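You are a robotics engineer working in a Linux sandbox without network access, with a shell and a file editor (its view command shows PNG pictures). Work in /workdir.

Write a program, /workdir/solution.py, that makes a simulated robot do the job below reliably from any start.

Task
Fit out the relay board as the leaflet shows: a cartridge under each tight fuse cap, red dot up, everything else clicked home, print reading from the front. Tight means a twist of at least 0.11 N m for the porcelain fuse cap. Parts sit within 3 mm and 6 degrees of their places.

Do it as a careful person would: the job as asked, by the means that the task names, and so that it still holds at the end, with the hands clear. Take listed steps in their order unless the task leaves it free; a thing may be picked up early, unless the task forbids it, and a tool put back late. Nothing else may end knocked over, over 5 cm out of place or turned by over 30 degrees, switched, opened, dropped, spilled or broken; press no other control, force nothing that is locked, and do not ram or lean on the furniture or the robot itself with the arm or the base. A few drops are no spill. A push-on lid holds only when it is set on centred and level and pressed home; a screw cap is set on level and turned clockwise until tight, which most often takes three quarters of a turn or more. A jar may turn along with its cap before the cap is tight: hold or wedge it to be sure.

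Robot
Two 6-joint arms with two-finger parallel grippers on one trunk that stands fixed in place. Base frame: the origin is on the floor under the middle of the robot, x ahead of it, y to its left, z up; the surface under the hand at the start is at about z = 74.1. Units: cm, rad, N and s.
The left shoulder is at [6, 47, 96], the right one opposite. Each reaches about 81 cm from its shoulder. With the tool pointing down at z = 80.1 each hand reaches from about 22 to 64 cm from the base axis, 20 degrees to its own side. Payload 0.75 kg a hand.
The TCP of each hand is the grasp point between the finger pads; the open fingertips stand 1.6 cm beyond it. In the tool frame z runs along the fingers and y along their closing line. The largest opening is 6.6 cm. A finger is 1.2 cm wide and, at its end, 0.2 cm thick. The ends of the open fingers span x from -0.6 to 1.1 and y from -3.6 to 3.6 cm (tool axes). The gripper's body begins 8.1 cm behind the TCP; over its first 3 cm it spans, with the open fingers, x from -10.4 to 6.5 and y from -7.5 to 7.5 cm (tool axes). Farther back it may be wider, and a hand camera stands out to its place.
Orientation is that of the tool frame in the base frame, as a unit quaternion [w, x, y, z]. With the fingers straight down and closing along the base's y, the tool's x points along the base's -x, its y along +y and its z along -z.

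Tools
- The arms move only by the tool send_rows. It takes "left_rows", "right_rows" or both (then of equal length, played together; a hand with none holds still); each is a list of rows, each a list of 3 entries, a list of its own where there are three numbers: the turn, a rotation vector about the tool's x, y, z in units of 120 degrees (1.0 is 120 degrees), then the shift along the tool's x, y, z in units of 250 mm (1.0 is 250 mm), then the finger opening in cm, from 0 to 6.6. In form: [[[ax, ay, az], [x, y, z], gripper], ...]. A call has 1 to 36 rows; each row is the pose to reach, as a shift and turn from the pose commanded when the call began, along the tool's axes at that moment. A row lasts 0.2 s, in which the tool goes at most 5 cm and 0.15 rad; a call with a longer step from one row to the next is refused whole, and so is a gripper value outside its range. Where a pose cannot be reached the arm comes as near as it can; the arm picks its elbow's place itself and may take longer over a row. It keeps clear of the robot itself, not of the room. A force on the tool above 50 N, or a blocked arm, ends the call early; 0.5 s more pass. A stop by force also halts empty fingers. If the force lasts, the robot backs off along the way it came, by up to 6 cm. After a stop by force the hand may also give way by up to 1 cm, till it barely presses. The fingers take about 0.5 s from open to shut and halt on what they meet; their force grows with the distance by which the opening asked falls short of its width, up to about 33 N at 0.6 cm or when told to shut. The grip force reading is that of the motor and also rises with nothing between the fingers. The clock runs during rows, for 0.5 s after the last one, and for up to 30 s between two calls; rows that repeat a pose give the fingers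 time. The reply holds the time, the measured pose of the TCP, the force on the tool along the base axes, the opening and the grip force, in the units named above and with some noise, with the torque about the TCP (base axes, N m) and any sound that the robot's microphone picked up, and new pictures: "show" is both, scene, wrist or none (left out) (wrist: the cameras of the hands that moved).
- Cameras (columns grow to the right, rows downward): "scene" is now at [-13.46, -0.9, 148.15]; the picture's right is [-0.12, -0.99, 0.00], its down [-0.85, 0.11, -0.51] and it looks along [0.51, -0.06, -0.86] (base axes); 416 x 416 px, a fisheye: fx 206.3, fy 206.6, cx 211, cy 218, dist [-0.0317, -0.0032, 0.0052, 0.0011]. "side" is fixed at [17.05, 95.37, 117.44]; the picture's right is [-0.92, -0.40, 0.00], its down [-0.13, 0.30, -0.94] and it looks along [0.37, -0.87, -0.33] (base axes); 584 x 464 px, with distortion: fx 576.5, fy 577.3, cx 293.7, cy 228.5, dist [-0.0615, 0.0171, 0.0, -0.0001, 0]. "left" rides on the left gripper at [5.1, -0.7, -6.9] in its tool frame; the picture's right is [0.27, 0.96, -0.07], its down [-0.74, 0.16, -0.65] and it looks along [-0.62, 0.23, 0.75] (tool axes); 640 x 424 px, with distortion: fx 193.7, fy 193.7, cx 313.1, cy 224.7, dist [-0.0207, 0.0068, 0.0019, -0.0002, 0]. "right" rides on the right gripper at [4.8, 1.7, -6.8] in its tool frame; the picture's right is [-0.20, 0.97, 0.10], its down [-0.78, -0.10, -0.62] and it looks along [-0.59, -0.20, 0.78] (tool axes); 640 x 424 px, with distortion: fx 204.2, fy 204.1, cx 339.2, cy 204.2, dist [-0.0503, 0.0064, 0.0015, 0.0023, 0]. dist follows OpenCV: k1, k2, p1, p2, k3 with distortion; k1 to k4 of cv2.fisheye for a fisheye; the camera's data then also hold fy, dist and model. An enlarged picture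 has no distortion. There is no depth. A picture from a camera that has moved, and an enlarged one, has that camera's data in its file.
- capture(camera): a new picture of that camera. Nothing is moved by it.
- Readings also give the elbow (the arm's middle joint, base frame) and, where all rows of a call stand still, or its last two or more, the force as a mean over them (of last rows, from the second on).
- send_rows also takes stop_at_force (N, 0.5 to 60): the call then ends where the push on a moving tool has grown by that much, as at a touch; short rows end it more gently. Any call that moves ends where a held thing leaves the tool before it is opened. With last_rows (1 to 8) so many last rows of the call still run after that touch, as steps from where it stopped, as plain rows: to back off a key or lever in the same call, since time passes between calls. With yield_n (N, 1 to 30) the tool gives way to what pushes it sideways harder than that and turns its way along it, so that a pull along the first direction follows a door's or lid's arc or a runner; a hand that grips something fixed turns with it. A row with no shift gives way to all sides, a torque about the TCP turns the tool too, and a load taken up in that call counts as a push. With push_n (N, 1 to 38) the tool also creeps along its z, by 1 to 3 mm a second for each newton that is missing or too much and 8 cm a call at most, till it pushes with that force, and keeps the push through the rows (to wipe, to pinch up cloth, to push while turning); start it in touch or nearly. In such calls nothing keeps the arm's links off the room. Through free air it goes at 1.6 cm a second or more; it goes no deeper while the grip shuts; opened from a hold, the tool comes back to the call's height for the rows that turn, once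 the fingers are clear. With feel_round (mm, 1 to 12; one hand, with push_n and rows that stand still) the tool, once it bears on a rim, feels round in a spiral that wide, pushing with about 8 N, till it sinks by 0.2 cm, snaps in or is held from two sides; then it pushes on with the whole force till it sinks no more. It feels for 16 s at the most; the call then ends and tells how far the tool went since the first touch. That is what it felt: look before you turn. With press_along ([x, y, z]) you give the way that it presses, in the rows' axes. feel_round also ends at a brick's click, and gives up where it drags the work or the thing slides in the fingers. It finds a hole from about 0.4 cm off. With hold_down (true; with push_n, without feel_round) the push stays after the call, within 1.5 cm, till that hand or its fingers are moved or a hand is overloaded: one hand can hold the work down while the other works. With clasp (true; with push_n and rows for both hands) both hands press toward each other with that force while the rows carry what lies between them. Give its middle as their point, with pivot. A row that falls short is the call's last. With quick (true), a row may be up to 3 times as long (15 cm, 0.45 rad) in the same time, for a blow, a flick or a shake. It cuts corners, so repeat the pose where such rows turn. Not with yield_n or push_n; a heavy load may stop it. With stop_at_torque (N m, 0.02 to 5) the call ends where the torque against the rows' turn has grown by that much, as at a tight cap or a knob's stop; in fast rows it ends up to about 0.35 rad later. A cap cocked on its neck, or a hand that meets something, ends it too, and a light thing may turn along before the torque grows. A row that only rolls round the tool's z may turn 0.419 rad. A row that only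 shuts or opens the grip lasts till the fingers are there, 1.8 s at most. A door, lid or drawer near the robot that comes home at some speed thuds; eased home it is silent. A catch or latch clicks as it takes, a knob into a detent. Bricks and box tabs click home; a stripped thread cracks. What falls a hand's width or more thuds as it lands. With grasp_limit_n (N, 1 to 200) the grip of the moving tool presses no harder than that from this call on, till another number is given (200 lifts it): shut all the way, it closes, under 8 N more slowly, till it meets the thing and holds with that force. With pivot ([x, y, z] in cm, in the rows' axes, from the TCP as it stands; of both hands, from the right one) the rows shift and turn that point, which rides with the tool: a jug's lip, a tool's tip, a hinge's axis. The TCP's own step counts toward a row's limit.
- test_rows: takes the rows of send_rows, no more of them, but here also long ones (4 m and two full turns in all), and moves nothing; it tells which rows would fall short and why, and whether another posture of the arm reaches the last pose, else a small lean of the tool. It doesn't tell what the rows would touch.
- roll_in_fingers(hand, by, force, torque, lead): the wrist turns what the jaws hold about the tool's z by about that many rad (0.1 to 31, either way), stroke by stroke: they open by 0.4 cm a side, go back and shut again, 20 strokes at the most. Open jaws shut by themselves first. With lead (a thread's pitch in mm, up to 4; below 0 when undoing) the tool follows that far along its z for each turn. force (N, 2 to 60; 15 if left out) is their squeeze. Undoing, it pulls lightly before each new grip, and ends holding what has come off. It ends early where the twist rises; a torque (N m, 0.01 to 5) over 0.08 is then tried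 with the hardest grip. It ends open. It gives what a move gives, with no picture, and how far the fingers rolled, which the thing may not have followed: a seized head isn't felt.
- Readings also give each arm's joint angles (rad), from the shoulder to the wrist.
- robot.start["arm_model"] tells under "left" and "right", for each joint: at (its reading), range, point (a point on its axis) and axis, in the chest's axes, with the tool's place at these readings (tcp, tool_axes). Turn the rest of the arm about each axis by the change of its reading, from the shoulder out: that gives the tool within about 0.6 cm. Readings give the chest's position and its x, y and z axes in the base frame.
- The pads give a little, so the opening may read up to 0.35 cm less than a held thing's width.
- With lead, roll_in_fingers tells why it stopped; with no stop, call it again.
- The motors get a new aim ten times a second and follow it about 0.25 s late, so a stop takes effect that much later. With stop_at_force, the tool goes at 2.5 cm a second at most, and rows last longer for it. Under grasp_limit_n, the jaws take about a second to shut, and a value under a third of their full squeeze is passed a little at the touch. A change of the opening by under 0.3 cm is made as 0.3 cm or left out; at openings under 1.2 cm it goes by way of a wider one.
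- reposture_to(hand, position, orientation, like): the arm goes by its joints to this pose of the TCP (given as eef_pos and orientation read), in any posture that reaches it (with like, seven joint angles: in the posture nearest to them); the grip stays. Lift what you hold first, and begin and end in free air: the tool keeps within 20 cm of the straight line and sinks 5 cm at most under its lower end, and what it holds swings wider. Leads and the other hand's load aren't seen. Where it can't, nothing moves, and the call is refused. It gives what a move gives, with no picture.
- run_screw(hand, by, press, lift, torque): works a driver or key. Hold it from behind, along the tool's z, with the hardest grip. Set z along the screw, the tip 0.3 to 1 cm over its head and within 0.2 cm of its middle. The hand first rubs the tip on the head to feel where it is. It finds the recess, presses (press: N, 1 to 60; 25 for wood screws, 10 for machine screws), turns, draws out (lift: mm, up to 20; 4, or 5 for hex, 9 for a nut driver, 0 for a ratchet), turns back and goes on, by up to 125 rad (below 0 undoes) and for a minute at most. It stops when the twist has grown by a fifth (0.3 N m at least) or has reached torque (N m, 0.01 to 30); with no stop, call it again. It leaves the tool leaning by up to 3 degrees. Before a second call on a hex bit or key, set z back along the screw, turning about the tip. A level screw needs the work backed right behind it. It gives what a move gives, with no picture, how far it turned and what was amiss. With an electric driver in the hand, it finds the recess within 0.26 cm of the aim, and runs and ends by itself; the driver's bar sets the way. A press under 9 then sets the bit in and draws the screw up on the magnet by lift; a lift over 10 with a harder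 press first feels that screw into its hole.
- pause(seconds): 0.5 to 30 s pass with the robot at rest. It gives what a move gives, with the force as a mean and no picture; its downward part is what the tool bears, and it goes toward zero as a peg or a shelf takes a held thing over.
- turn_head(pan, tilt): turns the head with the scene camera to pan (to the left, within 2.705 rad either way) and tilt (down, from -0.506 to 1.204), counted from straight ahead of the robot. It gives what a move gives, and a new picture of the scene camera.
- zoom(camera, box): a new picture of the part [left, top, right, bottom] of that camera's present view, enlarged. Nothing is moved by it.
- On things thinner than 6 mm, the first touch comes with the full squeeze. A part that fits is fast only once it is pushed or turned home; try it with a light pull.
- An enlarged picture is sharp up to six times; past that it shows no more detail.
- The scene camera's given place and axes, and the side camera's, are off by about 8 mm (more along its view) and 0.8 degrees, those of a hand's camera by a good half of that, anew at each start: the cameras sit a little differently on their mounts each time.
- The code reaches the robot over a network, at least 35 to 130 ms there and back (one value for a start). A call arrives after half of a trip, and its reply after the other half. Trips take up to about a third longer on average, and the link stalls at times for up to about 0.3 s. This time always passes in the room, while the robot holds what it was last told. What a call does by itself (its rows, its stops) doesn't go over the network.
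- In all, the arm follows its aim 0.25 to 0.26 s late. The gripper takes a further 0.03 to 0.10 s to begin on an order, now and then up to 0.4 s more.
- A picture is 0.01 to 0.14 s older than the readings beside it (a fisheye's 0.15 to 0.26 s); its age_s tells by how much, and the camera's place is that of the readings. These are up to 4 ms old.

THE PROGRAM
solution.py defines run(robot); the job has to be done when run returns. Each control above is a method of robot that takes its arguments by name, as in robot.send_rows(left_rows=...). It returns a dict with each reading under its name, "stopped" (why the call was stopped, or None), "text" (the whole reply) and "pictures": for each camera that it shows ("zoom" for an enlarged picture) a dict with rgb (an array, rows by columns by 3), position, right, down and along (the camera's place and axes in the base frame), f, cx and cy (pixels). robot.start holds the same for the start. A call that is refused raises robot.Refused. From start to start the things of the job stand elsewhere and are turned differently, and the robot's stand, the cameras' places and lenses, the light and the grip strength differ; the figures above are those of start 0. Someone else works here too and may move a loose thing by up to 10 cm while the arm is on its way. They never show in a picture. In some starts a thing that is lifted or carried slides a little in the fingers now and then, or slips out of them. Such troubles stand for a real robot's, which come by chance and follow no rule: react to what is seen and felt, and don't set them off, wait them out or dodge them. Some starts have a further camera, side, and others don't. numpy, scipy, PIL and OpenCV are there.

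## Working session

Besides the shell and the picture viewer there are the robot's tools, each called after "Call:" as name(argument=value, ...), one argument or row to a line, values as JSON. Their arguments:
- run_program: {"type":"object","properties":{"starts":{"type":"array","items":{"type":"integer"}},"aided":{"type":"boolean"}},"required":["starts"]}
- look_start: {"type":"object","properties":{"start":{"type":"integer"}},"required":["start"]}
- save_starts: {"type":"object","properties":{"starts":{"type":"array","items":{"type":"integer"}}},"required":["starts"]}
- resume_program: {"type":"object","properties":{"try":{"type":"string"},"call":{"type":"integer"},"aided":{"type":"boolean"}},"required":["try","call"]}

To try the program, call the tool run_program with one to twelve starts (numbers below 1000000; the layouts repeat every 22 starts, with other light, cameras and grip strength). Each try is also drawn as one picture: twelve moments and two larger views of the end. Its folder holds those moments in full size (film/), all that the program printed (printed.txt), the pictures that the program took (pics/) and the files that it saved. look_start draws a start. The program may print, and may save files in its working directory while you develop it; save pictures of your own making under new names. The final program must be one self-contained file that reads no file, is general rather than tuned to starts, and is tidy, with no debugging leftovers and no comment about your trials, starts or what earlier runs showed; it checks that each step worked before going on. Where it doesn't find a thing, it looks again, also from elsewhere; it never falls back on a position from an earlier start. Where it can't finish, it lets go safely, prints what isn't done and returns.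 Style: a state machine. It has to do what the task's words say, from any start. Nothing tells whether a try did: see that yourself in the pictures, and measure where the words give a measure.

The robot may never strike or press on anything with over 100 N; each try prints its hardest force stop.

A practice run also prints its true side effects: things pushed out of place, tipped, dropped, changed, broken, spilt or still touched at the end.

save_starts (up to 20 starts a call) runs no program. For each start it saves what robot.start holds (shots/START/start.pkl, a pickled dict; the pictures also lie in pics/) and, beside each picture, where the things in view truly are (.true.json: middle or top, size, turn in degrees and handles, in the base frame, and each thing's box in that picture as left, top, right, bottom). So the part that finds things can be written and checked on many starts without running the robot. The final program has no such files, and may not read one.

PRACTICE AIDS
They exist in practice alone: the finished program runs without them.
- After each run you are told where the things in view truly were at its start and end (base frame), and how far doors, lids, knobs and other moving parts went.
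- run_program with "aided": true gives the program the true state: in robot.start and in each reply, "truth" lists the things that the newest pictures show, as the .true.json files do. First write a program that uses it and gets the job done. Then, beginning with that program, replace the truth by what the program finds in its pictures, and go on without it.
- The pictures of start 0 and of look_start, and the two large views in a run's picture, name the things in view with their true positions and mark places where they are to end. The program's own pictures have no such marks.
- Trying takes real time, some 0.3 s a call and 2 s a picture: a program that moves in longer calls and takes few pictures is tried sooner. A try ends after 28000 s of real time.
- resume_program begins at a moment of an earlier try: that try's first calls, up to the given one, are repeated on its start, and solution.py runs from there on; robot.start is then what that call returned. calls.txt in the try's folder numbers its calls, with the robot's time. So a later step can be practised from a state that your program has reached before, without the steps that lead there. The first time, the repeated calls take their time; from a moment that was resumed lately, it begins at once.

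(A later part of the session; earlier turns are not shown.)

View /workdir/tmp/m.png

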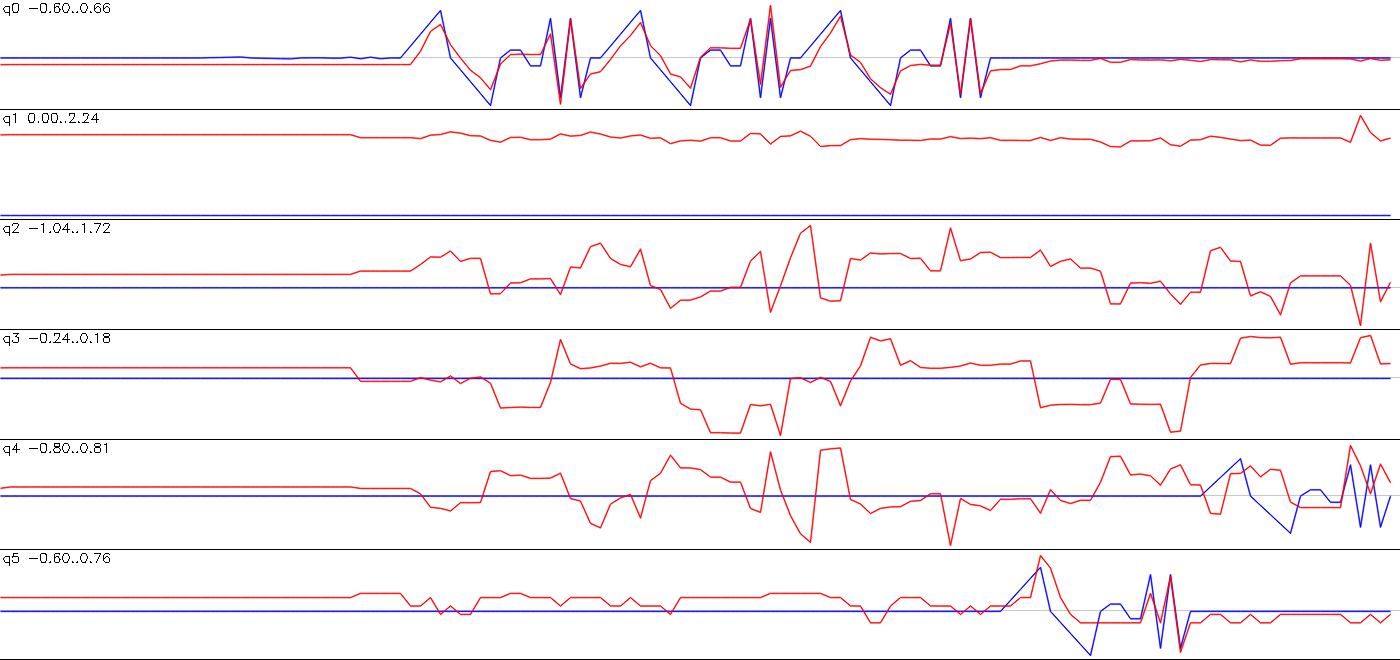

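```bash
cd /workdir
cat > tmp/c1.py <<'EOF'
import sys;sys.path.insert(0,'dev')
from lib import *
S=module('f');from S import *
o=pickle.load(open('runs/011_start3/out.pkl','rb'));R=types.SimpleNamespace(start=pickle.load(open('shots/3/start.pkl','rb')))
arms={n:Arm(R,n) for n in ('left','right')};b=Bench();b.board=o['board'];b.resize(o['scale'])
for n,a in arms.items(): a.offsets,a.eye,a.told_eye=o['arms'][n]
ims=[];fe=S.fit_edges
def fit(vs,sh,*k):
    P,s=fe(vs,sh,*k);ims.append(overlay(S,vs[0],[(sh,P)]+k[3]));print('%.2f'%s,end=' ');return P,s
S.fit_edges=fit
for n,j,rgb,f,c,X,w in o['V']:
    a=arms[n];a.joints=j;a.look=lambda:View(rgb,f,c,a.tool@a.eye@X);b.sight_board(a)
print()
for k in range(3):
    print(to_vector(b.board),b.scale,b.table,[(a.offsets/DEG,a.eye[:3,3]) for a in arms.values()]);b.calibrate()
for a,j,s in b.sightings:
    C=b.board@inv(pose(s[:3,3]*b.scale,to_vector(s)[3:]));S.STRETCH=60.5
    print(to_vector(inv(C)@a.forward(j)@a.eye)*[10,10,10,57,57,57],j/DEG,(a.backward(C@inv(a.eye))+a.offsets-j)/DEG)
print([t['size'][0]/14.25 for t in truth0(3) if 'duct' in t['name']],truth0(3)[0])
mont([ims[i] for i in (2,4,10,22)],2)
EOF
python tmp/c1.py
```

```text
0.59 0.58 0.57 0.58 0.60 0.61 0.58 0.59 0.56 0.55 0.56 0.57 0.64 0.61 0.61 0.60 0.62 0.65 0.66 0.66 0.63 0.63 0.59 0.60 
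[52.37  8.34 74.95  0.    0.   -1.48] 0.9537440422690866 73.80458819487009 [(array([-0.59, -0.08,  0.  ,  1.41,  0.83,  2.92]), array([ 5.43, -1.23, -6.42])), (array([ 0.11, -0.2 ,  0.15, -0.84,  1.17,  1.49]), array([ 5.43,  0.57, -6.24]))]
[52.37  8.34 74.95  0.    0.   -1.48] 0.9537376331808795 73.80598300279321 [(array([-0.59, -0.08, -0.  ,  1.41,  0.83,  2.92]), array([ 5.43, -1.23, -6.42])), (array([ 0.11, -0.2 ,  0.15, -0.84,  1.17,  1.49]), array([ 5.43,  0.57, -6.24]))]
[52.37  8.34 74.95  0.    0.   -1.48] 0.953737272183236 73.80606082876872 [(array([-0.59, -0.08, -0.  ,  1.41,  0.83,  2.92]), array([ 5.43, -1.23, -6.42])), (array([ 0.11, -0.2 ,  0.15, -0.84,  1.17,  1.49]), array([ 5.43,  0.57, -6.24]))]
[ 0.27  0.64  0.19 -0.03  0.06 -0.04] [-47.33  19.85  91.69   9.11  62.28 -56.61] [-0.66 -0.07  0.04  1.37  0.78  2.92]
[ 0.18  0.92  0.2   0.02  0.09 -0.02] [-47.33  19.84  91.69   9.11  62.28 -56.61] [-0.69 -0.11  0.15  1.41  0.67  2.86]
[-0.11 -1.81 -2.02 -0.45 -0.26  0.03] [-48.76  32.69  78.36   0.9   48.41  -8.82] [-0.48  0.61 -1.26  1.42  1.87  2.82]
[-0.41 -2.17 -1.71 -0.52 -0.12  0.01] [-48.73  32.69  78.36   0.79  48.41  -8.82] [-0.43  0.59 -1.3   1.24  1.98  3.08]
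[ 0.1  -1.37  1.48  0.14 -0.09  0.04] [-22.25  31.78  81.7  -11.32  60.91  58.33] [-0.58 -0.33 -0.01  1.35  0.95  2.84]
[-0.02 -1.24  1.5   0.17 -0.07  0.09] [-22.22  31.78  81.71 -11.42  60.92  58.38] [-0.54 -0.32 -0.02  1.28  0.96  2.89]
[-0.06 -0.91  0.68 -0.07 -0.04 -0.08] [-38.72  32.12  84.27  10.59  34.36 -25.61] [-0.6  -0.18 -0.09  1.42  1.11  2.96]
[-0.08 -0.85  0.61 -0.06 -0.04 -0.09] [-38.72  32.12  84.27  10.59  34.36 -25.61] [-0.6  -0.17 -0.09  1.43  1.1   2.96]
[ 0.17  0.88 -1.08  0.11  0.15  0.33] [-46.48  23.32  95.54  -1.36  60.12 -90.01] [-0.66 -0.1   0.3   1.61  0.26  2.56]
[ 0.16  0.86 -1.21  0.09  0.17  0.37] [-46.48  23.32  95.54  -1.36  60.12 -90.01] [-0.65 -0.11  0.35  1.59  0.18  2.56]
[-1.16  4.1  -1.39  0.42 -0.03 -0.55] [ -61.97   27.86   97.59   55.41   49.65 -107.6 ] [-0.67  0.46  0.09  2.1   1.    2.49]
[-1.11  3.73 -1.44  0.34 -0.04 -0.55] [ -62.     27.88   97.56   55.41   49.62 -107.6 ] [-0.63  0.43  0.05  1.95  0.99  2.64]
[-0.28 -0.01  0.5  -0.09 -0.06  0.08] [57.3  44.59 49.22 -8.08 79.8  53.4 ] [ 0.14 -0.11 -0.06 -0.75  1.34  1.39]
[ 0.04  0.84  0.43  0.06 -0.11  0.01] [57.34 44.71 49.   -8.18 79.93 53.4 ] [ 0.2  -0.36  0.51 -0.88  0.89  1.53]
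[-0.31  0.   -1.4   0.02  0.22  0.  ] [57.75 59.99 27.89  0.59 70.97  0.97] [ 0.14  0.66 -1.41 -1.02  1.89  1.71]
[-0.11 -0.46 -1.45 -0.05  0.19 -0.07] [57.75 59.99 27.89  0.59 70.97  0.97] [ 0.08  0.92 -1.99 -0.91  2.27  1.66]
[ 0.02 -1.24  1.28  0.13 -0.16  0.01] [ 36.48  58.53  29.26   8.7   84.86 -55.29] [ 0.05 -0.32  0.04 -0.66  1.38  1.34]
[-0.27 -1.32  1.3   0.12 -0.1   0.05] [ 36.48  58.53  29.26   8.7   84.86 -55.29] [ 0.09 -0.47  0.31 -0.72  1.22  1.37]
[ 0.26 -1.31  0.64 -0.14 -0.03  0.05] [49.67 61.82 27.64 -7.39 60.23 15.18] [ 0.07 -0.17 -0.19 -0.73  1.59  1.31]
[ 0.33 -1.47  0.58 -0.19 -0.04  0.05] [49.67 61.82 27.64 -7.39 60.23 15.18] [ 0.05 -0.05 -0.46 -0.66  1.78  1.24]
[-0.06  1.02 -0.64  0.11 -0.   -0.27] [55.73 47.58 52.9   0.93 79.1  84.11] [ 0.18 -0.29  0.51 -0.98  0.73  1.78]
[-0.15  0.29 -0.45 -0.01  0.06 -0.16] [55.73 47.55 52.96  0.93 79.06 84.11] [ 0.1  -0.22  0.3  -0.83  0.98  1.64]
[ 0.82  2.62 -0.69  0.2   0.08  0.34] [ 67.88  48.86  59.67 -46.7   56.73  82.51] [ 0.12  0.12  0.11 -1.16  1.29  1.63]
[ 0.87  2.65 -0.59  0.23  0.08  0.31] [ 67.88  48.86  59.67 -46.7   56.73  82.39] [ 0.13  0.09  0.18 -1.22  1.26  1.72]
[0.9473684210526315] {'name': 'fuse cartridge', 'centre': [49.3, 33.9, 75.9], 'size': [2.0, 2.0, 4.8], 'yaw': -99.0, 'tilt': 0, 'foot_top_z': [73.5, 78.3], 'box': [306, 192, 317, 211]}
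```

View /workdir/tmp/m.png

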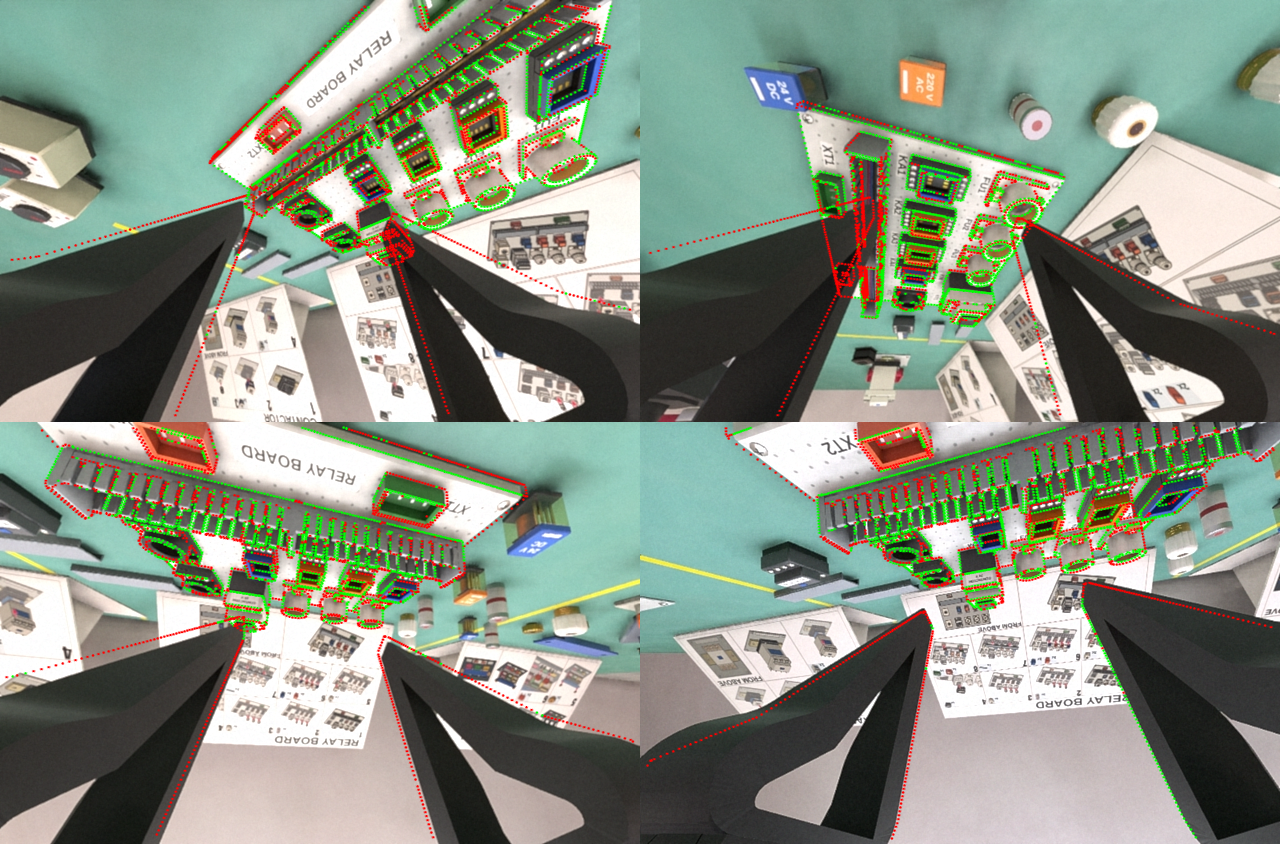

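```bash
cd /workdir && cat >> tmp/c1.py <<'EOF'
pickle.dump(([(a.name,j,s) for a,j,s in b.sightings],b.board,b.scale,{n:a.told_eye for n,a in arms.items()}),open('tmp/sight.pkl','wb'))
EOF
python tmp/c1.py >/dev/null; cat > tmp/c2.py <<'EOF'
import sys;sys.path.insert(0,'dev');sys.path.insert(0,'tmp')
from k1 import *
D,B0,s0,M0=pickle.load(open('tmp/sight.pkl','rb'));D=D[1::2]
def grav(a,side):
    F,T=frames(a,side);m=[(0.8,(F[1][0]+F[2][0])/2+0,1),(0.8,(F[2][0]+F[4][0])/2,3),(0.9,apply(T,(0,0,-12)),5)]
    return np.array([sum(mm*0.098*np.cross(c-p,(0,0,-1))@ax for mm,c,k in m if k>=j) for j,(p,ax) in enumerate(F)])
G=[grav(j,1 if h=='left' else -1) for h,j,s in D]
def res(x,tilt,flex,pr=False):
    B=B0@from_vector(x[:6]);out=[]
    for (h,j,seen),g in zip(D,G):
        side=1 if h=='left' else -1;e=x[7:19] if side>0 else x[19:31]
        C=frames(j+e[:6]+x[31:37]*g,side)[1]@M0[h]@from_vector(e[6:]);t=seen.copy();t[:3,3]*=s0+x[6];t=B@inv(t)
        e=np.r_[t[:3,3]-C[:3,3],Rotation.from_matrix(t[:3,:3]@C[:3,:3].T).as_rotvec()/DEG];out.append(e/[.04,.04,.04,.12,.12,.12])
        if pr: print(h[0],e)
    u=np.r_[np.array([.4,.4,.4,3,3,3])*DEG,.35,.35,.6,[.4*DEG]*3]
    return np.r_[np.concatenate(out),x[3:5]/tilt,x[7:31]/np.r_[u,u],x[31:]/flex]
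for k in ((1e-5,1e-5),(.05,1e-5),(1e-5,.05),(.05,.05)):
    r=least_squares(res,np.zeros(37),args=k,method='lm');x=r.x
    print(k,round(r.cost),x[:3],x[3:6]/DEG,round(s0+x[6],4),x[7:13]/DEG,x[13:16],x[19:25]/DEG,x[25:28],x[31:]/DEG)
    if k[1]<.01: res(x,*k,True)
EOF
python tmp/c2.py
```

```text
(1e-05, 1e-05) 196 [-0.07 -0.11  0.06] [-0.   -0.   -0.08] 0.9535 [-0.57 -0.12  0.18  1.34  0.82  3.06] [ 0.5  -0.27  0.11] [ 0.19 -0.29  0.23 -0.78  1.22  1.6 ] [-0.25 -0.35  0.5 ] [ 0. -0. -0. -0. -0.  0.]
l [-0.1  -0.03 -0.02 -0.1  -0.06 -0.05]
l [ 0.19 -0.14  0.1   0.33  0.36  0.13]
l [-0.05  0.    0.22 -0.06 -0.18  0.11]
l [-0.03 -0.02  0.15  0.08  0.01 -0.01]
l [-0.03  0.   -0.12 -0.23 -0.38  0.21]
l [ 0.02  0.06 -0.34  0.44 -0.2  -0.07]
r [-0.09  0.03 -0.03  0.12 -0.08  0.07]
r [ 0.12  0.15 -0.02 -0.08  0.02 -0.22]
r [-0.05  0.    0.19  0.05  0.    0.07]
r [ 0.02 -0.06  0.17 -0.12  0.15  0.06]
r [-0.02  0.02 -0.05  0.16 -0.1  -0.2 ]
r [ 0.03 -0.03 -0.25 -0.34 -0.2  -0.05]
(0.05, 1e-05) 75 [-0.02 -0.53 -0.84] [-1.26 -0.02 -0.04] 0.9499 [-0.46  0.76  0.09  0.62  0.68  3.28] [ 0.46 -0.22  0.16] [ 0.02  0.53  0.14 -0.05  1.2   1.44] [-0.24 -0.22  0.49] [ 0. -0. -0. -0.  0.  0.]
l [-0.03  0.04  0.01  0.   -0.04 -0.09]
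l [ 0.22 -0.06  0.16  0.09  0.32  0.12]
l [-0.06  0.02 -0.02 -0.08 -0.1   0.03]
l [-0.09 -0.02  0.05  0.06  0.02 -0.02]
l [-0.03 -0.01 -0.06  0.01 -0.05  0.03]
l [-0.   -0.05 -0.14  0.05 -0.13 -0.09]
r [-0.03 -0.02  0.01  0.03 -0.07  0.12]
r [ 0.13  0.09  0.02  0.11  0.03 -0.28]
r [-0.04 -0.03 -0.05 -0.01  0.07  0.04]
r [-0.02 -0.04  0.07 -0.13  0.13  0.01]
r [-0.03  0.04  0.01 -0.09  0.06 -0.03]
r [-0.    0.04 -0.06 -0.09 -0.09  0.12]
(1e-05, 0.05) 165 [-0.02 -0.05  0.16] [-0.   -0.   -0.11] 0.9538 [-0.55  0.85  0.79  1.36  0.95  3.07] [ 0.52 -0.25  0.06] [ 0.14  0.94  0.96 -0.78  1.3   1.6 ] [-0.28 -0.31  0.43] [ 0.   -0.12 -0.24 -0.72  0.02  0.  ]
(0.05, 0.05) 71 [-0.01 -0.45 -0.78] [-1.21 -0.   -0.05] 0.9501 [-0.43  0.87  0.61  0.66  0.74  3.3 ] [ 0.47 -0.22  0.15] [-0.01  0.71  0.68 -0.06  1.23  1.41] [-0.26 -0.2   0.47] [ 0.   -0.01 -0.19 -0.35  0.21  0.  ]
```

```bash
cd /workdir && cat > tmp/c3.py <<'EOF'
import sys;sys.path.insert(0,'dev')
from lib import *
S=module('f');from S import *
o=pickle.load(open('runs/011_start3/out.pkl','rb'));D,B0,s0,M0=pickle.load(open('tmp/sight.pkl','rb'));sh=board_shape().finish()
for (n,j,rgb,f,c,X,w),(h,_,seen) in list(zip(o['V'],D))[1::2]:
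    v=View(rgb,f,c,inv(seen)@X);P=np.eye(4);fing=[(FINGERS[s],inv(seen)@inv(o['arms'][n][1])@shift(y=s*w/2)) for s in (1,-1)]
    Q,s=fit_edges([v],sh,P,P,spread(5,10),fing,(6,4,3,3,3));cl=Outline(v,sh,Q,fing).search(Q,3)
    def res(x):
        p=apply(inv(v.camera)@Q@from_vector(x[:6]),cl.points);u=p[:,:2]/p[:,2:];px=u*(1+x[6]+x[7]*(u**2).sum(1,keepdims=True))*f*[1+x[10],1]+c+x[8:10]
        g=cl.found-(px*cl.normals).sum(1)[:,None];return g[np.arange(len(g)),abs(g).argmin(1)].clip(-5,5)
    r=least_squares(res,np.zeros(11),loss='cauchy',f_scale=.5,x_scale='jac')
    print(rgb.shape,to_vector(seen@Q@inv(seen))*[10,10,10,57,57,57],round(s,2),len(cl.points),r.x[6:]*[100,100,1,1,100],(abs(r.fun)<1).mean().round(2))
EOF
python tmp/c3.py; cat shots/3/pics/000_right.json
```

```text
(422, 640, 3) [-0.29 -0.04 -0.16 -0.    0.05 -0.01] 0.59 1483 [ 5.98 -0.94  2.48  4.41 -2.23] 0.6
(422, 640, 3) [-0.06 -0.28 -0.   -0.06  0.01  0.03] 0.59 2088 [-1.94 -0.62  0.28  2.28  0.53] 0.59
(422, 640, 3) [-0.12  0.17 -0.09  0.05  0.03  0.03] 0.63 1464 [-1.61 -0.87 -0.08  0.75  0.89] 0.63
(422, 640, 3) [ 0.   -0.09 -0.03 -0.03 -0.    0.01] 0.58 1972 [-1.69 -0.08  0.65 -0.53  1.07] 0.56
(422, 640, 3) [-0.03  0.94 -0.46  0.2   0.06  0.06] 0.56 1296 [ 0.34 -0.87  8.26 -1.56 -1.72] 0.56
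(422, 640, 3) [ 0.    0.09 -0.    0.02 -0.   -0.01] 0.58 1913 [ 0.19  0.    0.81 -2.05  0.02] 0.57
(422, 640, 3) [-0.31 -0.97  0.14 -0.16  0.06  0.09] 0.62 1567 [ 2.93 -0.6  -2.22  3.45 -0.99] 0.63
(422, 640, 3) [-0.18  0.45  0.04  0.08  0.02  0.08] 0.61 2022 [-1.08 -0.54 -1.97  3.44  1.03] 0.6
(422, 640, 3) [-0.02  0.03  0.13  0.02 -0.01 -0.02] 0.64 1581 [-1.78 -0.26 -0.46  0.17  0.79] 0.65
(422, 640, 3) [-0.12  0.2   0.09  0.07  0.01  0.02] 0.67 1507 [-0.62 -0.02 -0.31  0.46  0.61] 0.66
(422, 640, 3) [ 0.13  0.43 -0.16  0.07 -0.07 -0.05] 0.63 1065 [-1.07 -1.09 -3.04  0.83 -1.45] 0.62
(422, 640, 3) [ 0.04  0.16 -0.    0.03 -0.02 -0.01] 0.58 2015 [-2.4  -0.21 -0.99 -2.78  0.85] 0.6
{"position": [23.22, -1.96, 113.19], "right": [0.2047, 0.9781, -0.0377], "down": [0.753, -0.1328, 0.6445], "along": [0.6254, -0.1604, -0.7636], "f": 253.6, "cx": 335.8, "cy": 215.8, "fy": 253.4, "dist": [-0.0053, -0.0112, 0.0003, 0.0003, 0], "model": "radial", "age_s": 0.037}
```

```bash
cd /workdir && cat > tmp/c4.py <<'EOF'
import sys;sys.path.insert(0,'dev')
from lib import *
S=module('f');from S import *
o=pickle.load(open('runs/011_start3/out.pkl','rb'));D,B0,s0,M0=pickle.load(open('tmp/sight.pkl','rb'));sh=board_shape().finish()
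(n,j,rgb,f,c,X,w),(h,_,seen)=o['V'][3],D[3]
v=View(rgb[:270,200:],f,c-[200,0],inv(seen)@X)
mont([overlay(S,v,[(sh,np.eye(4))],3.4)],1)
EOF
python tmp/c4.py
```

```text
(no output)
```

View /workdir/tmp/m.png

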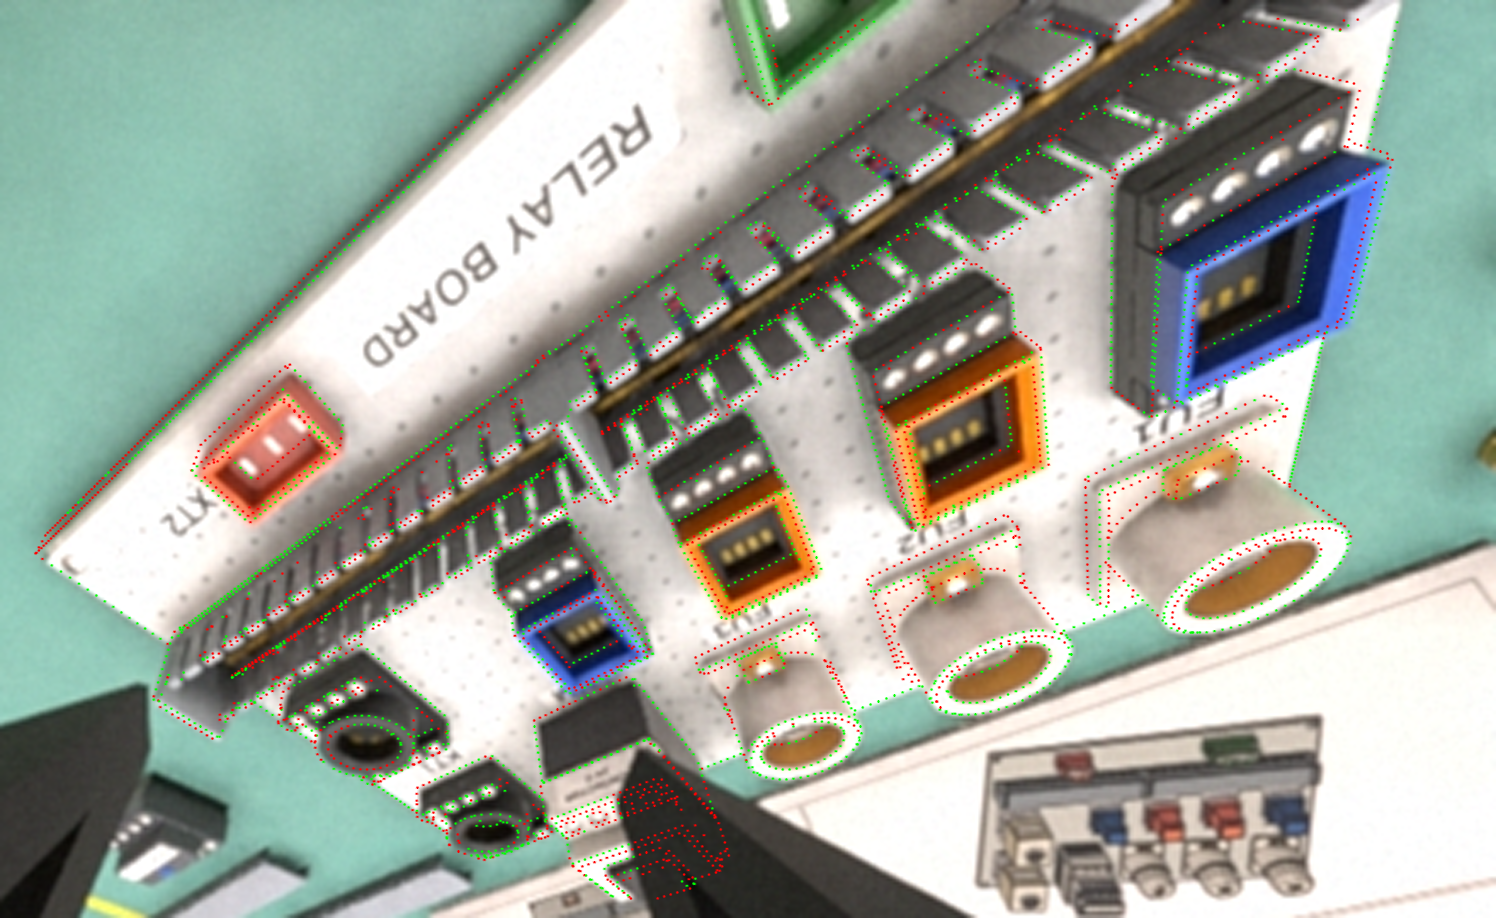

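```bash
cd /workdir && python - <<'EOF'
p='/workdir/dev/lib.py';s=open(p).read()
s=s.replace("        v=S.View.of(c);","""        if c.get('model')=='radial':
            K=np.array([[c['f'],0,c['cx']-.5],[0,c['fy'],c['cy']-.5],[0,0,1]]);I=K.copy();I[1,1]=c['f']
            c['rgb']=cv2.remap(c['rgb'],*cv2.initUndistortRectifyMap(K,c['dist'].astype(float),None,I,c['rgb'].shape[1::-1],cv2.CV_32FC1),cv2.INTER_CUBIC,borderMode=cv2.BORDER_REPLICATE)
        v=S.View.of(c);""")
open(p,'w').write(s)
EOF
cat > tmp/b6.py <<'EOF'
import sys;sys.path.insert(0,'dev')
from bundle import *
cams,objs=pickle.load(open('tmp/all1.pkl','rb'))
o=pickle.load(open('runs/011_start3/out.pkl','rb'));D,B0,s0,M0=pickle.load(open('tmp/sight.pkl','rb'))
for i in (11,23,3):
    (n,j,rgb,f,c,X,w),(h,_,seen)=o['V'][i],D[i];v=View(rgb,f,c,np.eye(4));v.given=np.eye(4);V['s%d'%i]=v;cams.append((['s%d'%i],inv(X)@seen))
T=pose((0,-6.5-1.2,2),(np.pi/2,0,0))
mont([flat(cams,n,T,32,4,0.021) for n in ('007/041_left','007/081_right','s11','s23','s3')],1)
EOF
python tmp/b6.py
```

```text
(no output)
```

View /workdir/tmp/m.png

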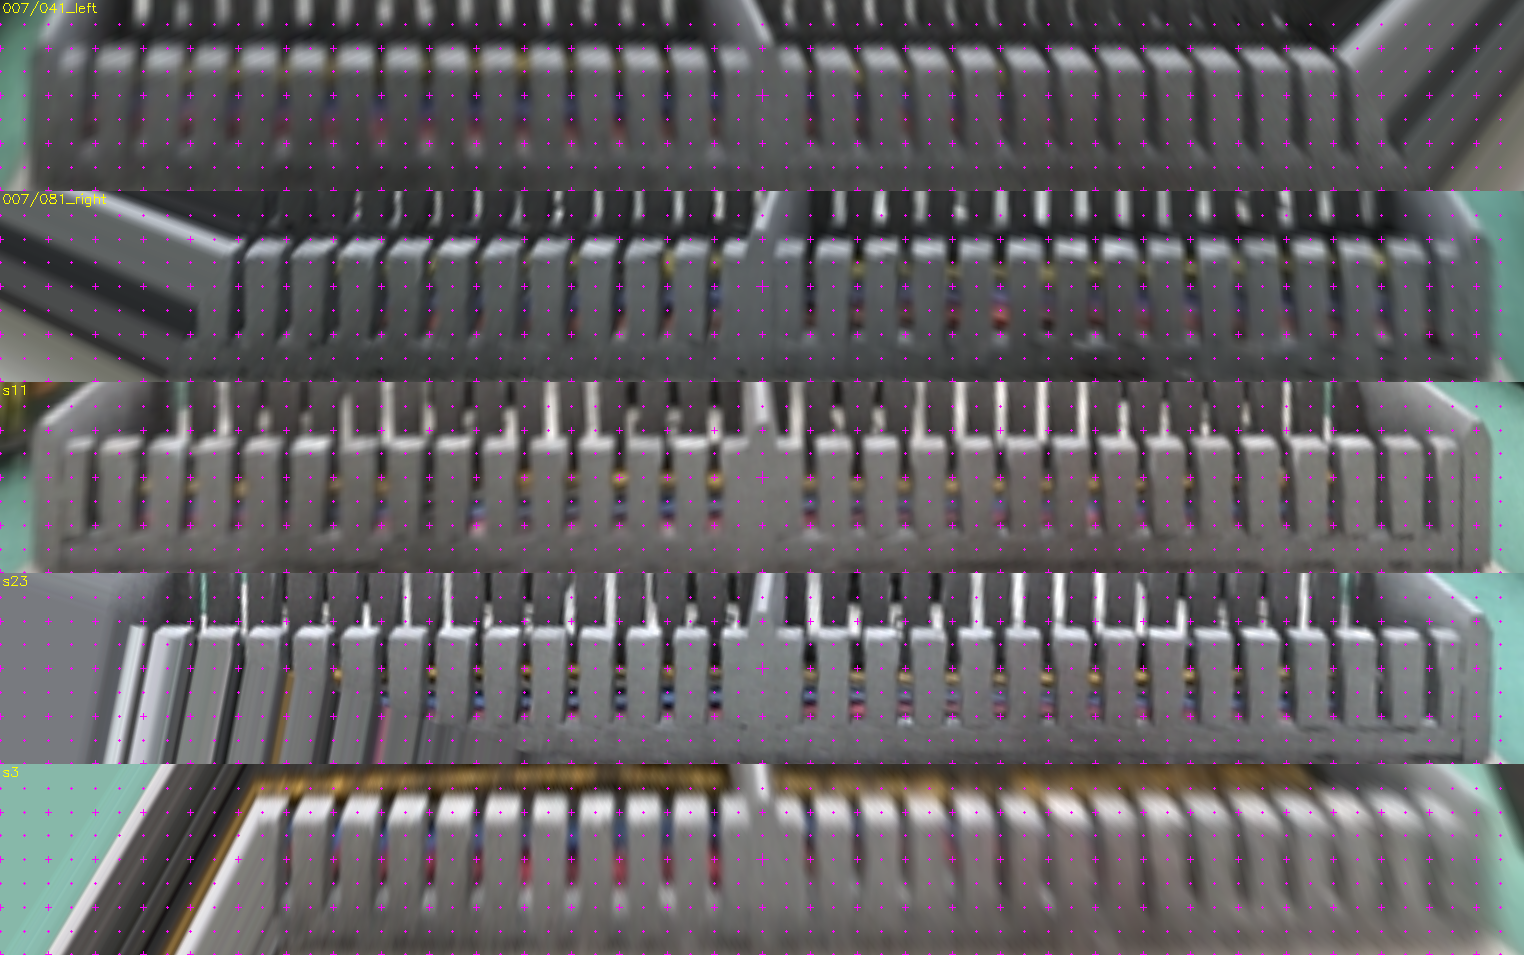

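```bash
cd /workdir && cp src/c_models.py tmp/c_models1.py && python - <<'EOF'
p='/workdir/src/c_models.py';s=open(p).read()
s=s.replace("_(1.106), _(0.125), _(0.817)","_(1.1), _(0.27), _(0.7)").replace("_(2.761)","_(2.65)")
s=s.replace("shape.box(_(32.007), _(24.974), -PLATE_HEIGHT, _(-0.183), PLATE)","shape.box(_(32.007), _(24.974), _(-0.65), _(-0.1), PLATE)")
s=s.replace("shape.box(4.0, 5.6, -0.1, 0.75, (215, 215, 200), (x, y), 0.15)","shape.box(_(4.0), _(5.6), 0, _(0.75), (215, 215, 200), (x, y))")
s=s.replace("TERMINAL_SEATS = [(-8.0, -10.6), (7.0, -10.6)]","TERMINAL_SEATS = [(_(-8.0), _(-10.6)), (_(7.0), _(-10.6))]").replace("DUCT_Y, DUCT_LENGTH = -6.5,","DUCT_Y, DUCT_LENGTH = _(-6.5),")
s=s.replace("shape.box(2 * DUCT_LENGTH, 2.2, 0, 0.6","shape.box(2 * DUCT_LENGTH, 2.1, 0, 0.3")
open(p,'w').write(s)
EOF
cat > tmp/b7.py <<'EOF'
import sys;sys.path.insert(0,'dev')
from bundle import *
cams,objs=pickle.load(open('tmp/all1.pkl','rb'));cams=[c for c in cams[:len(pickle.load(open('tmp/bposes3.pkl','rb')))]]
o=pickle.load(open('runs/011_start3/out.pkl','rb'));D,B0,s0,M0=pickle.load(open('tmp/sight.pkl','rb'))
for i in range(1,24,2):
    (n,j,rgb,f,c,X,w),(h,_,seen)=o['V'][i],D[i];v=View(rgb,f,c,np.eye(4));v.given=np.eye(4);v.name='s%d'%i;V[v.name]=v;cams.append(([v.name],inv(X)@seen))
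v0=tun.v.copy()
bundle(cams,objs[:1],[(8,2)]*3+[(5,1)]*4,['board'],[0])
tun.save()
print([(tun.line[i],v0[i],round(tun.v[i],3)) for i in range(len(v0)) if abs(v0[i]-tun.v[i])>0.015].__repr__().replace('np.float64',''))
EOF
time python tmp/b7.py; python tmp/c1.py | head -2; python tmp/c2.py | head -14
```

```text
8 0.074 {'board': 0.54}
8 0.058 {'board': 0.59}
8 0.069 {'board': 0.61}
5 0.026 {'board': 0.63}
5 0.026 {'board': 0.63}
5 0.032 {'board': 0.64}
5 0.031 {'board': 0.64}
[(18, (7.0), (6.978)), (19, (-6.5), (-6.595)), (36, (24.974), (24.999)), (36, (-0.65), (-1.018)), (36, (-0.1), (-0.265)), (38, (3.62), (3.549)), (39, (4.0), (4.18)), (39, (5.6), (5.697)), (40, (3.445), (3.373)), (41, (2.255), (2.184)), (44, (0.83), (0.753)), (44, (1.397), (1.321)), (45, (6.871), (6.853)), (46, (3.136), (3.064)), (46, (4.998), (4.927)), (47, (5.036), (4.977)), (49, (6.198), (6.131)), (49, (6.687), (6.618)), (49, (6.872), (6.801)), (52, (1.573), (1.499)), (53, (2.809), (2.829)), (54, (0.716), (0.732)), (54, (1.571), (1.497)), (54, (0.159), (0.143)), (55, (2.505), (2.427)), (57, (0.763), (0.689)), (57, (1.512), (1.428)), (57, (2.091), (2.014)), (61, (1.525), (1.45)), (65, (2.462), (2.598)), (66, (3.033), (2.959)), (66, (3.396), (3.325)), (71, (0.7), (0.836)), (74, (0.729), (0.707)), (74, (2.65), (2.677)), (75, (4.534), (4.549)), (75, (3.502), (3.537)), (76, (1.385), (1.318))]
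0.68 0.68 0.65 0.65 0.69 0.68 0.67 0.66 0.64 0.64 0.66 0.68 0.71 0.70 0.70 0.70 0.68 0.69 0.69 0.70 0.74 0.73 0.70 0.69 
[52.32  8.45 74.64  0.    0.   -1.48] 0.9527715642166009 73.49677407244596 [(array([-0.47,  0.06,  0.39,  1.24,  0.4 ,  3.05]), array([ 5.45, -1.27, -6.36])), (array([ 0.16,  0.19,  0.11, -0.67,  0.91,  1.38]), array([ 5.41,  0.59, -6.27]))]
(1e-05, 1e-05) 60 [-0.03 -0.05  0.02] [-0.   -0.    0.01] 0.9528 [-0.48  0.01  0.46  1.21  0.43  3.05] [ 0.45 -0.37  0.18] [ 0.19  0.13  0.17 -0.65  0.92  1.38] [-0.25 -0.31  0.51] [ 0. -0. -0. -0. -0.  0.]
l [-0.07 -0.07 -0.05 -0.03 -0.09  0.05]
l [ 0.   -0.09  0.01  0.22  0.04  0.08]
l [ 0.03  0.    0.15 -0.06  0.01  0.02]
l [-0.01  0.04  0.08  0.04 -0.   -0.02]
l [ 0.    0.01 -0.07 -0.15 -0.25  0.09]
l [ 0.03  0.08 -0.12  0.2   0.05 -0.03]
r [-0.03  0.09 -0.01 -0.03  0.03 -0.06]
r [-0.    0.05 -0.04 -0.05 -0.07 -0.03]
r [0.   0.01 0.12 0.03 0.02 0.09]
r [ 0.01 -0.04  0.09 -0.01  0.01  0.02]
r [-0.01 -0.   -0.05  0.12 -0.13 -0.11]
r [ 0.03 -0.08 -0.11 -0.11 -0.02 -0.04]
(0.05, 1e-05) 18 [ 0.01 -0.3  -0.51] [-0.74 -0.02  0.03] 0.9506 [-0.42  0.53  0.4   0.79  0.34  3.19] [ 0.43 -0.35  0.21] [ 0.1   0.61  0.12 -0.23  0.91  1.29] [-0.24 -0.24  0.5 ] [0. 0. 0. 0. 0. 0.]
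real	0m29.043s
user	0m26.918s
sys	0m2.023s
```

```bash
cd /workdir && cp tmp/c_models1.py src/c_models.py && python - <<'EOF'
p='/workdir/src/c_models.py';s=open(p).read()
s=s.replace("_(1.106), _(0.125), _(0.817)","_(1.1), _(0.27), _(0.85)").replace("_(2.761)","_(2.75)").replace("_(2.462)","_(2.6)")
s=s.replace("shape.box(_(32.007), _(24.974), -PLATE_HEIGHT, _(-0.183), PLATE)","shape.box(_(32.0), _(25.0), _(-1.0), _(-0.19), PLATE)")
s=s.replace("shape.box(4.0, 5.6, -0.1, 0.75, (215, 215, 200), (x, y), 0.15)","shape.box(_(4.2), _(5.7), 0, _(0.8), (215, 215, 200), (x, y))")
s=s.replace("TERMINAL_SEATS = [(-8.0, -10.6), (7.0, -10.6)]","TERMINAL_SEATS = [(_(-8.0), _(-10.6)), (_(7.0), _(-10.6))]").replace("DUCT_Y, DUCT_LENGTH = -6.5,","DUCT_Y, DUCT_LENGTH = _(-6.6),")
s=s.replace("shape.box(2 * DUCT_LENGTH, 2.2, 0, 0.6","shape.box(2 * DUCT_LENGTH, 2.1, 0, 0.3").replace(", -0.1,",", 0,").replace("depth, -0.1)","depth, 0)")
s=s.replace("(-13.0 + 6.0 * i, 8.0)","(_(-13.0) + _(6.0) * i, _(8.0))").replace("(-13.0 + 5.4 * i, -0.5)","(_(-13.0) + _(5.4) * i, _(-0.5))").replace("[(12.5, 8.0), (12.5, -0.5)]","[(_(12.5), _(8.0)), (_(12.5), _(-0.5))]").replace("(5.5, 8.0)","(_(5.5), _(8.0))")
open(p,'w').write(s)
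EOF
python tmp/b7.py | tail -2; sed -n 12,20p src/c_models.py;  python tmp/c1.py | head -2; python tmp/c2.py | head -14
```

```text
5 0.012 {'board': 0.67}
[(14, (-13.0), (-12.933)), (14, (6.0), (5.971)), (14, (8.0), (7.953)), (15, (-13.0), (-12.934)), (15, (5.4), (5.372)), (16, (12.5), (12.435)), (16, (8.0), (7.967)), (16, (12.5), (12.44)), (17, (5.5), (5.465)), (17, (8.0), (7.942)), (18, (-8.0), (-7.955)), (18, (-10.6), (-10.557)), (18, (7.0), (6.96)), (18, (-10.6), (-10.553)), (19, (-6.6), (-6.571)), (36, (32.0), (31.852)), (36, (25.0), (24.889)), (36, (-1.0), (-1.26)), (36, (-0.19), (-0.234)), (38, (3.62), (3.575)), (39, (4.2), (4.127)), (39, (5.7), (5.96)), (39, (0.8), (0.74)), (40, (3.445), (3.399)), (41, (2.255), (2.217)), (44, (0.83), (0.794)), (44, (1.397), (1.363)), (45, (4.408), (4.449)), (45, (6.871), (6.807)), (46, (4.516), (4.496)), (46, (7.012), (6.975)), (46, (3.136), (3.105)), (46, (4.998), (4.959)), (47, (5.036), (5.005)), (49, (2.378), (2.363)), (49, (2.6), (2.578)), (49, (6.198), (6.149)), (49, (6.687), (6.637)), (49, (6.872), (6.813)), (52, (1.573), (1.535)), (53, (2.809), (2.84)), (53, (5.627), (5.603)), (54, (2.475), (2.458)), (54, (1.571), (1.523)), (55, (2.505), (2.457)), (57, (0.763), (0.721)), (57, (1.512), (1.458)), (57, (2.091), (2.042)), (58, (5.295), (5.333)), (61, (2.418), (2.397)), (61, (1.525), (1.481)), (65, (0.578), (0.44)), (66, (3.033), (3.18)), (66, (3.396), (3.367)), (71, (0.85), (0.802)), (74, (0.729), (0.693)), (74, (2.75), (2.717)), (76, (1.385), (1.347))]
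PLATE_HEIGHT = _(1.2)
PLATE_SIZE = (32.0, 25.0)
FUSE_SEATS = [(_(-12.933) + _(5.971) * i, _(7.953)) for i in range(3)]
RELAY_SEATS = [(_(-12.934) + _(5.372) * i, _(-0.506)) for i in range(4)]
TIMER_SEATS = [(_(12.435), _(7.967)), (_(12.44), _(-0.495))]
CONTACTOR_SEAT = (_(5.465), _(7.942))
TERMINAL_SEATS = [(_(-7.955), _(-10.557)), (_(6.96), _(-10.553))]
DUCT_Y, DUCT_LENGTH = _(-6.571), 15.0

0.68 0.67 0.65 0.66 0.71 0.70 0.68 0.67 0.67 0.64 0.68 0.69 0.70 0.71 0.71 0.71 0.70 0.71 0.68 0.69 0.72 0.73 0.70 0.71 
[52.38  8.45 74.56  0.    0.   -1.48] 0.9571597689414127 73.4078985886659 [(array([-0.42,  0.14,  0.34,  1.19,  0.37,  3.14]), array([ 5.44, -1.27, -6.36])), (array([ 0.1 ,  0.23,  0.07, -0.64,  0.88,  1.28]), array([ 5.4 ,  0.58, -6.26]))]
(1e-05, 1e-05) 50 [-0.   -0.01  0.05] [-0.   -0.   -0.01] 0.9572 [-0.42  0.09  0.36  1.19  0.39  3.15] [ 0.44 -0.34  0.2 ] [ 0.11  0.17  0.1  -0.64  0.92  1.29] [-0.27 -0.31  0.52] [ 0. -0. -0.  0. -0.  0.]
l [-0.01 -0.08  0.02  0.01  0.08  0.07]
l [-0.02 -0.05 -0.05  0.17 -0.06  0.05]
l [ 0.03 -0.    0.14 -0.07 -0.01  0.02]
l [-0.01  0.02  0.07  0.03  0.02 -0.03]
l [-0.03  0.01 -0.07 -0.15 -0.33  0.1 ]
l [ 0.04  0.08 -0.1   0.17  0.03 -0.02]
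r [-0.02  0.07  0.02 -0.03  0.07 -0.05]
r [-0.    0.04 -0.05 -0.03 -0.04 -0.01]
r [0.01 0.01 0.13 0.02 0.02 0.08]
r [-0.01 -0.01  0.05  0.02 -0.09 -0.  ]
r [-0.01 -0.02 -0.06  0.14 -0.16 -0.1 ]
r [ 0.03 -0.05 -0.09 -0.13  0.02 -0.08]
(0.05, 1e-05) 16 [ 0.04 -0.23 -0.42] [-0.66 -0.03  0.  ] 0.9553 [-0.37  0.56  0.29  0.8   0.31  3.27] [ 0.42 -0.32  0.23] [ 0.02  0.59  0.07 -0.28  0.91  1.2 ] [-0.26 -0.24  0.52] [0. 0. 0. 0. 0. 0.]
```

```bash
cd /workdir && cp tmp/c_models1.py src/c_models.py && python - <<'EOF'
p='/workdir/src/c_models.py';s=open(p).read()
s=s.replace("_(1.106), _(0.125), _(0.817)","_(1.1), _(0.27), _(0.85)").replace("_(2.761)","_(2.76)").replace("_(2.462)","_(2.6)").replace("_(0.729)","_(0.7)")
s=s.replace("shape.box(_(32.007), _(24.974), -PLATE_HEIGHT, _(-0.183), PLATE)","shape.box(*PLATE_SIZE, _(-1.05), _(-0.19), PLATE)")
s=s.replace("shape.box(4.0, 5.6, -0.1, 0.75, (215, 215, 200), (x, y), 0.15)","shape.box(_(4.17), _(6.0), 0, _(0.78), (215, 215, 200), (x, y))")
s=s.replace("DUCT_Y, DUCT_LENGTH = -6.5,","DUCT_Y, DUCT_LENGTH = -6.6,")
s=s.replace("shape.box(2 * DUCT_LENGTH, 2.2, 0, 0.6","shape.box(2 * DUCT_LENGTH, 2.1, 0, 0.3").replace(", -0.1,",", 0,").replace("depth, -0.1)","depth, 0)")
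open(p,'w').write(s)
s=open('/workdir/tmp/k2.py').read()
s=s.replace("B=pose(x[:3],(0,0,x[3]));","B=pose(x[:3],(0,0,x[3]))@turn(x[29],x[30]);").replace("np.zeros(24)","np.zeros(26)").replace("res(x,1,True)","").replace("(x[2]-75.3)/.1","(x[2]-75.3)/1")
open('/workdir/tmp/k2b.py','w').write(s)
EOF
python tmp/k2b.py
```

```text
31 [1.0035087719298246]
0 19.030028854696624 [52.18  6.36 75.1  -1.57  1.01] [ 0.21  0.15 -0.19 -2.8  -1.18 -0.31] [-0.11  0.56 -0.32 -2.48  2.34  2.22] [ 0.  0.  0. -0. -0. -0.] [-0.06  0.08 -0.02 -0.24  0.59 -0.02 -0.18  0.15]
1 18.95135361076733 [52.2   6.35 75.1  -1.57  1.01] [ 0.21  0.13 -0.05 -2.8  -1.16 -0.31] [-0.13  0.5  -0.12 -2.48  2.35  2.2 ] [ 0.    0.01 -0.05  0.05 -0.    0.  ] [-0.06  0.07 -0.02 -0.24  0.59 -0.01 -0.18  0.14]
```

```bash
cd /workdir && python - <<'EOF'
p='/workdir/src/c_models.py';s=open(p).read()
a=s.index('def finger_shape')
s=s[:a]+'''# Sections of a finger in the tool's axes, the gripper being shut: z, least and greatest x, least and greatest y.
FINGER = [(-8.1, -2.0, 1.9, 0.9, 2.7), (-5.9, -2.5, 2.3, 0.78, 2.7), (-4.9, -2.5, 2.7, 0.65, 2.6),
          (-3.64, -2.036, 1.862, 0.515, 2.51), (1.6, -0.168, 0.833, 0.0, 0.169)]


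def fingers_shape(opening):
    shape = Shape()
    for side in (-1, 1):
        shape.loft([rect(front - back, outer - inner, z) + [(back + front) / 2, side * (opening + inner + outer) / 2, 0]
                    for z, back, front, inner, outer in FINGER], (50, 52, 50))
    return shape.finish()
'''
open(p,'w').write(s)
p='/workdir/src/e_arm.py';s=open(p).read()
s=s.replace("return [(shape, self.tool @ shift(y=side * self.width / 2)) for side, shape in FINGERS.items()]","return [(fingers_shape(self.width), self.tool)]")
open(p,'w').write(s)
EOF
cat > tmp/c5.py <<'EOF'
import sys;sys.path.insert(0,'dev')
from lib import *
S=module('f');from S import *
ims=[]
for s in (0,3,5):
    for rgb,f,c,cam,w in pickle.load(open(f'runs/010_start{s}/out.pkl','rb'))['V']:
        v=View(rgb,f,c,cam);sh=fingers_shape(w);P,sc=fit_edges([v],sh,np.eye(4),np.eye(4),spread(.3,.3,cam),(),(20,10,4))
        print(w,f,apply(P,(0,0,1))-[0,0,1],to_vector(P)[3:]/DEG,sc);ims.append(cv2.resize(overlay(S,v,[(sh,P)]),None,fx=.7,fy=.7,interpolation=cv2.INTER_AREA))
mont(ims,3)
EOF
python tmp/c5.py
```

```text
2.5 456.7 [-0.22  0.1   0.27] [ 0.21 -0.15  0.36] 0.5094339622641509
2.5 413.3 [0.05 0.03 0.09] [-0.01 -0.02  0.25] 0.5653846153846154
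2.51 448.4 [ 0.1  -0.01 -0.55] [ 0.6  -0.01 -0.57] 0.555984555984556
2.51 429.0 [0.06 0.03 0.11] [-0.2  -0.23 -0.2 ] 0.685823754789272
2.5 462.3 [ 0.28 -0.09 -0.77] [ 0.18 -0.26  0.04] 0.6490566037735849
2.52 358.8 [0.08 0.05 0.21] [ 0.06 -0.1  -0.07] 0.6693227091633466
```

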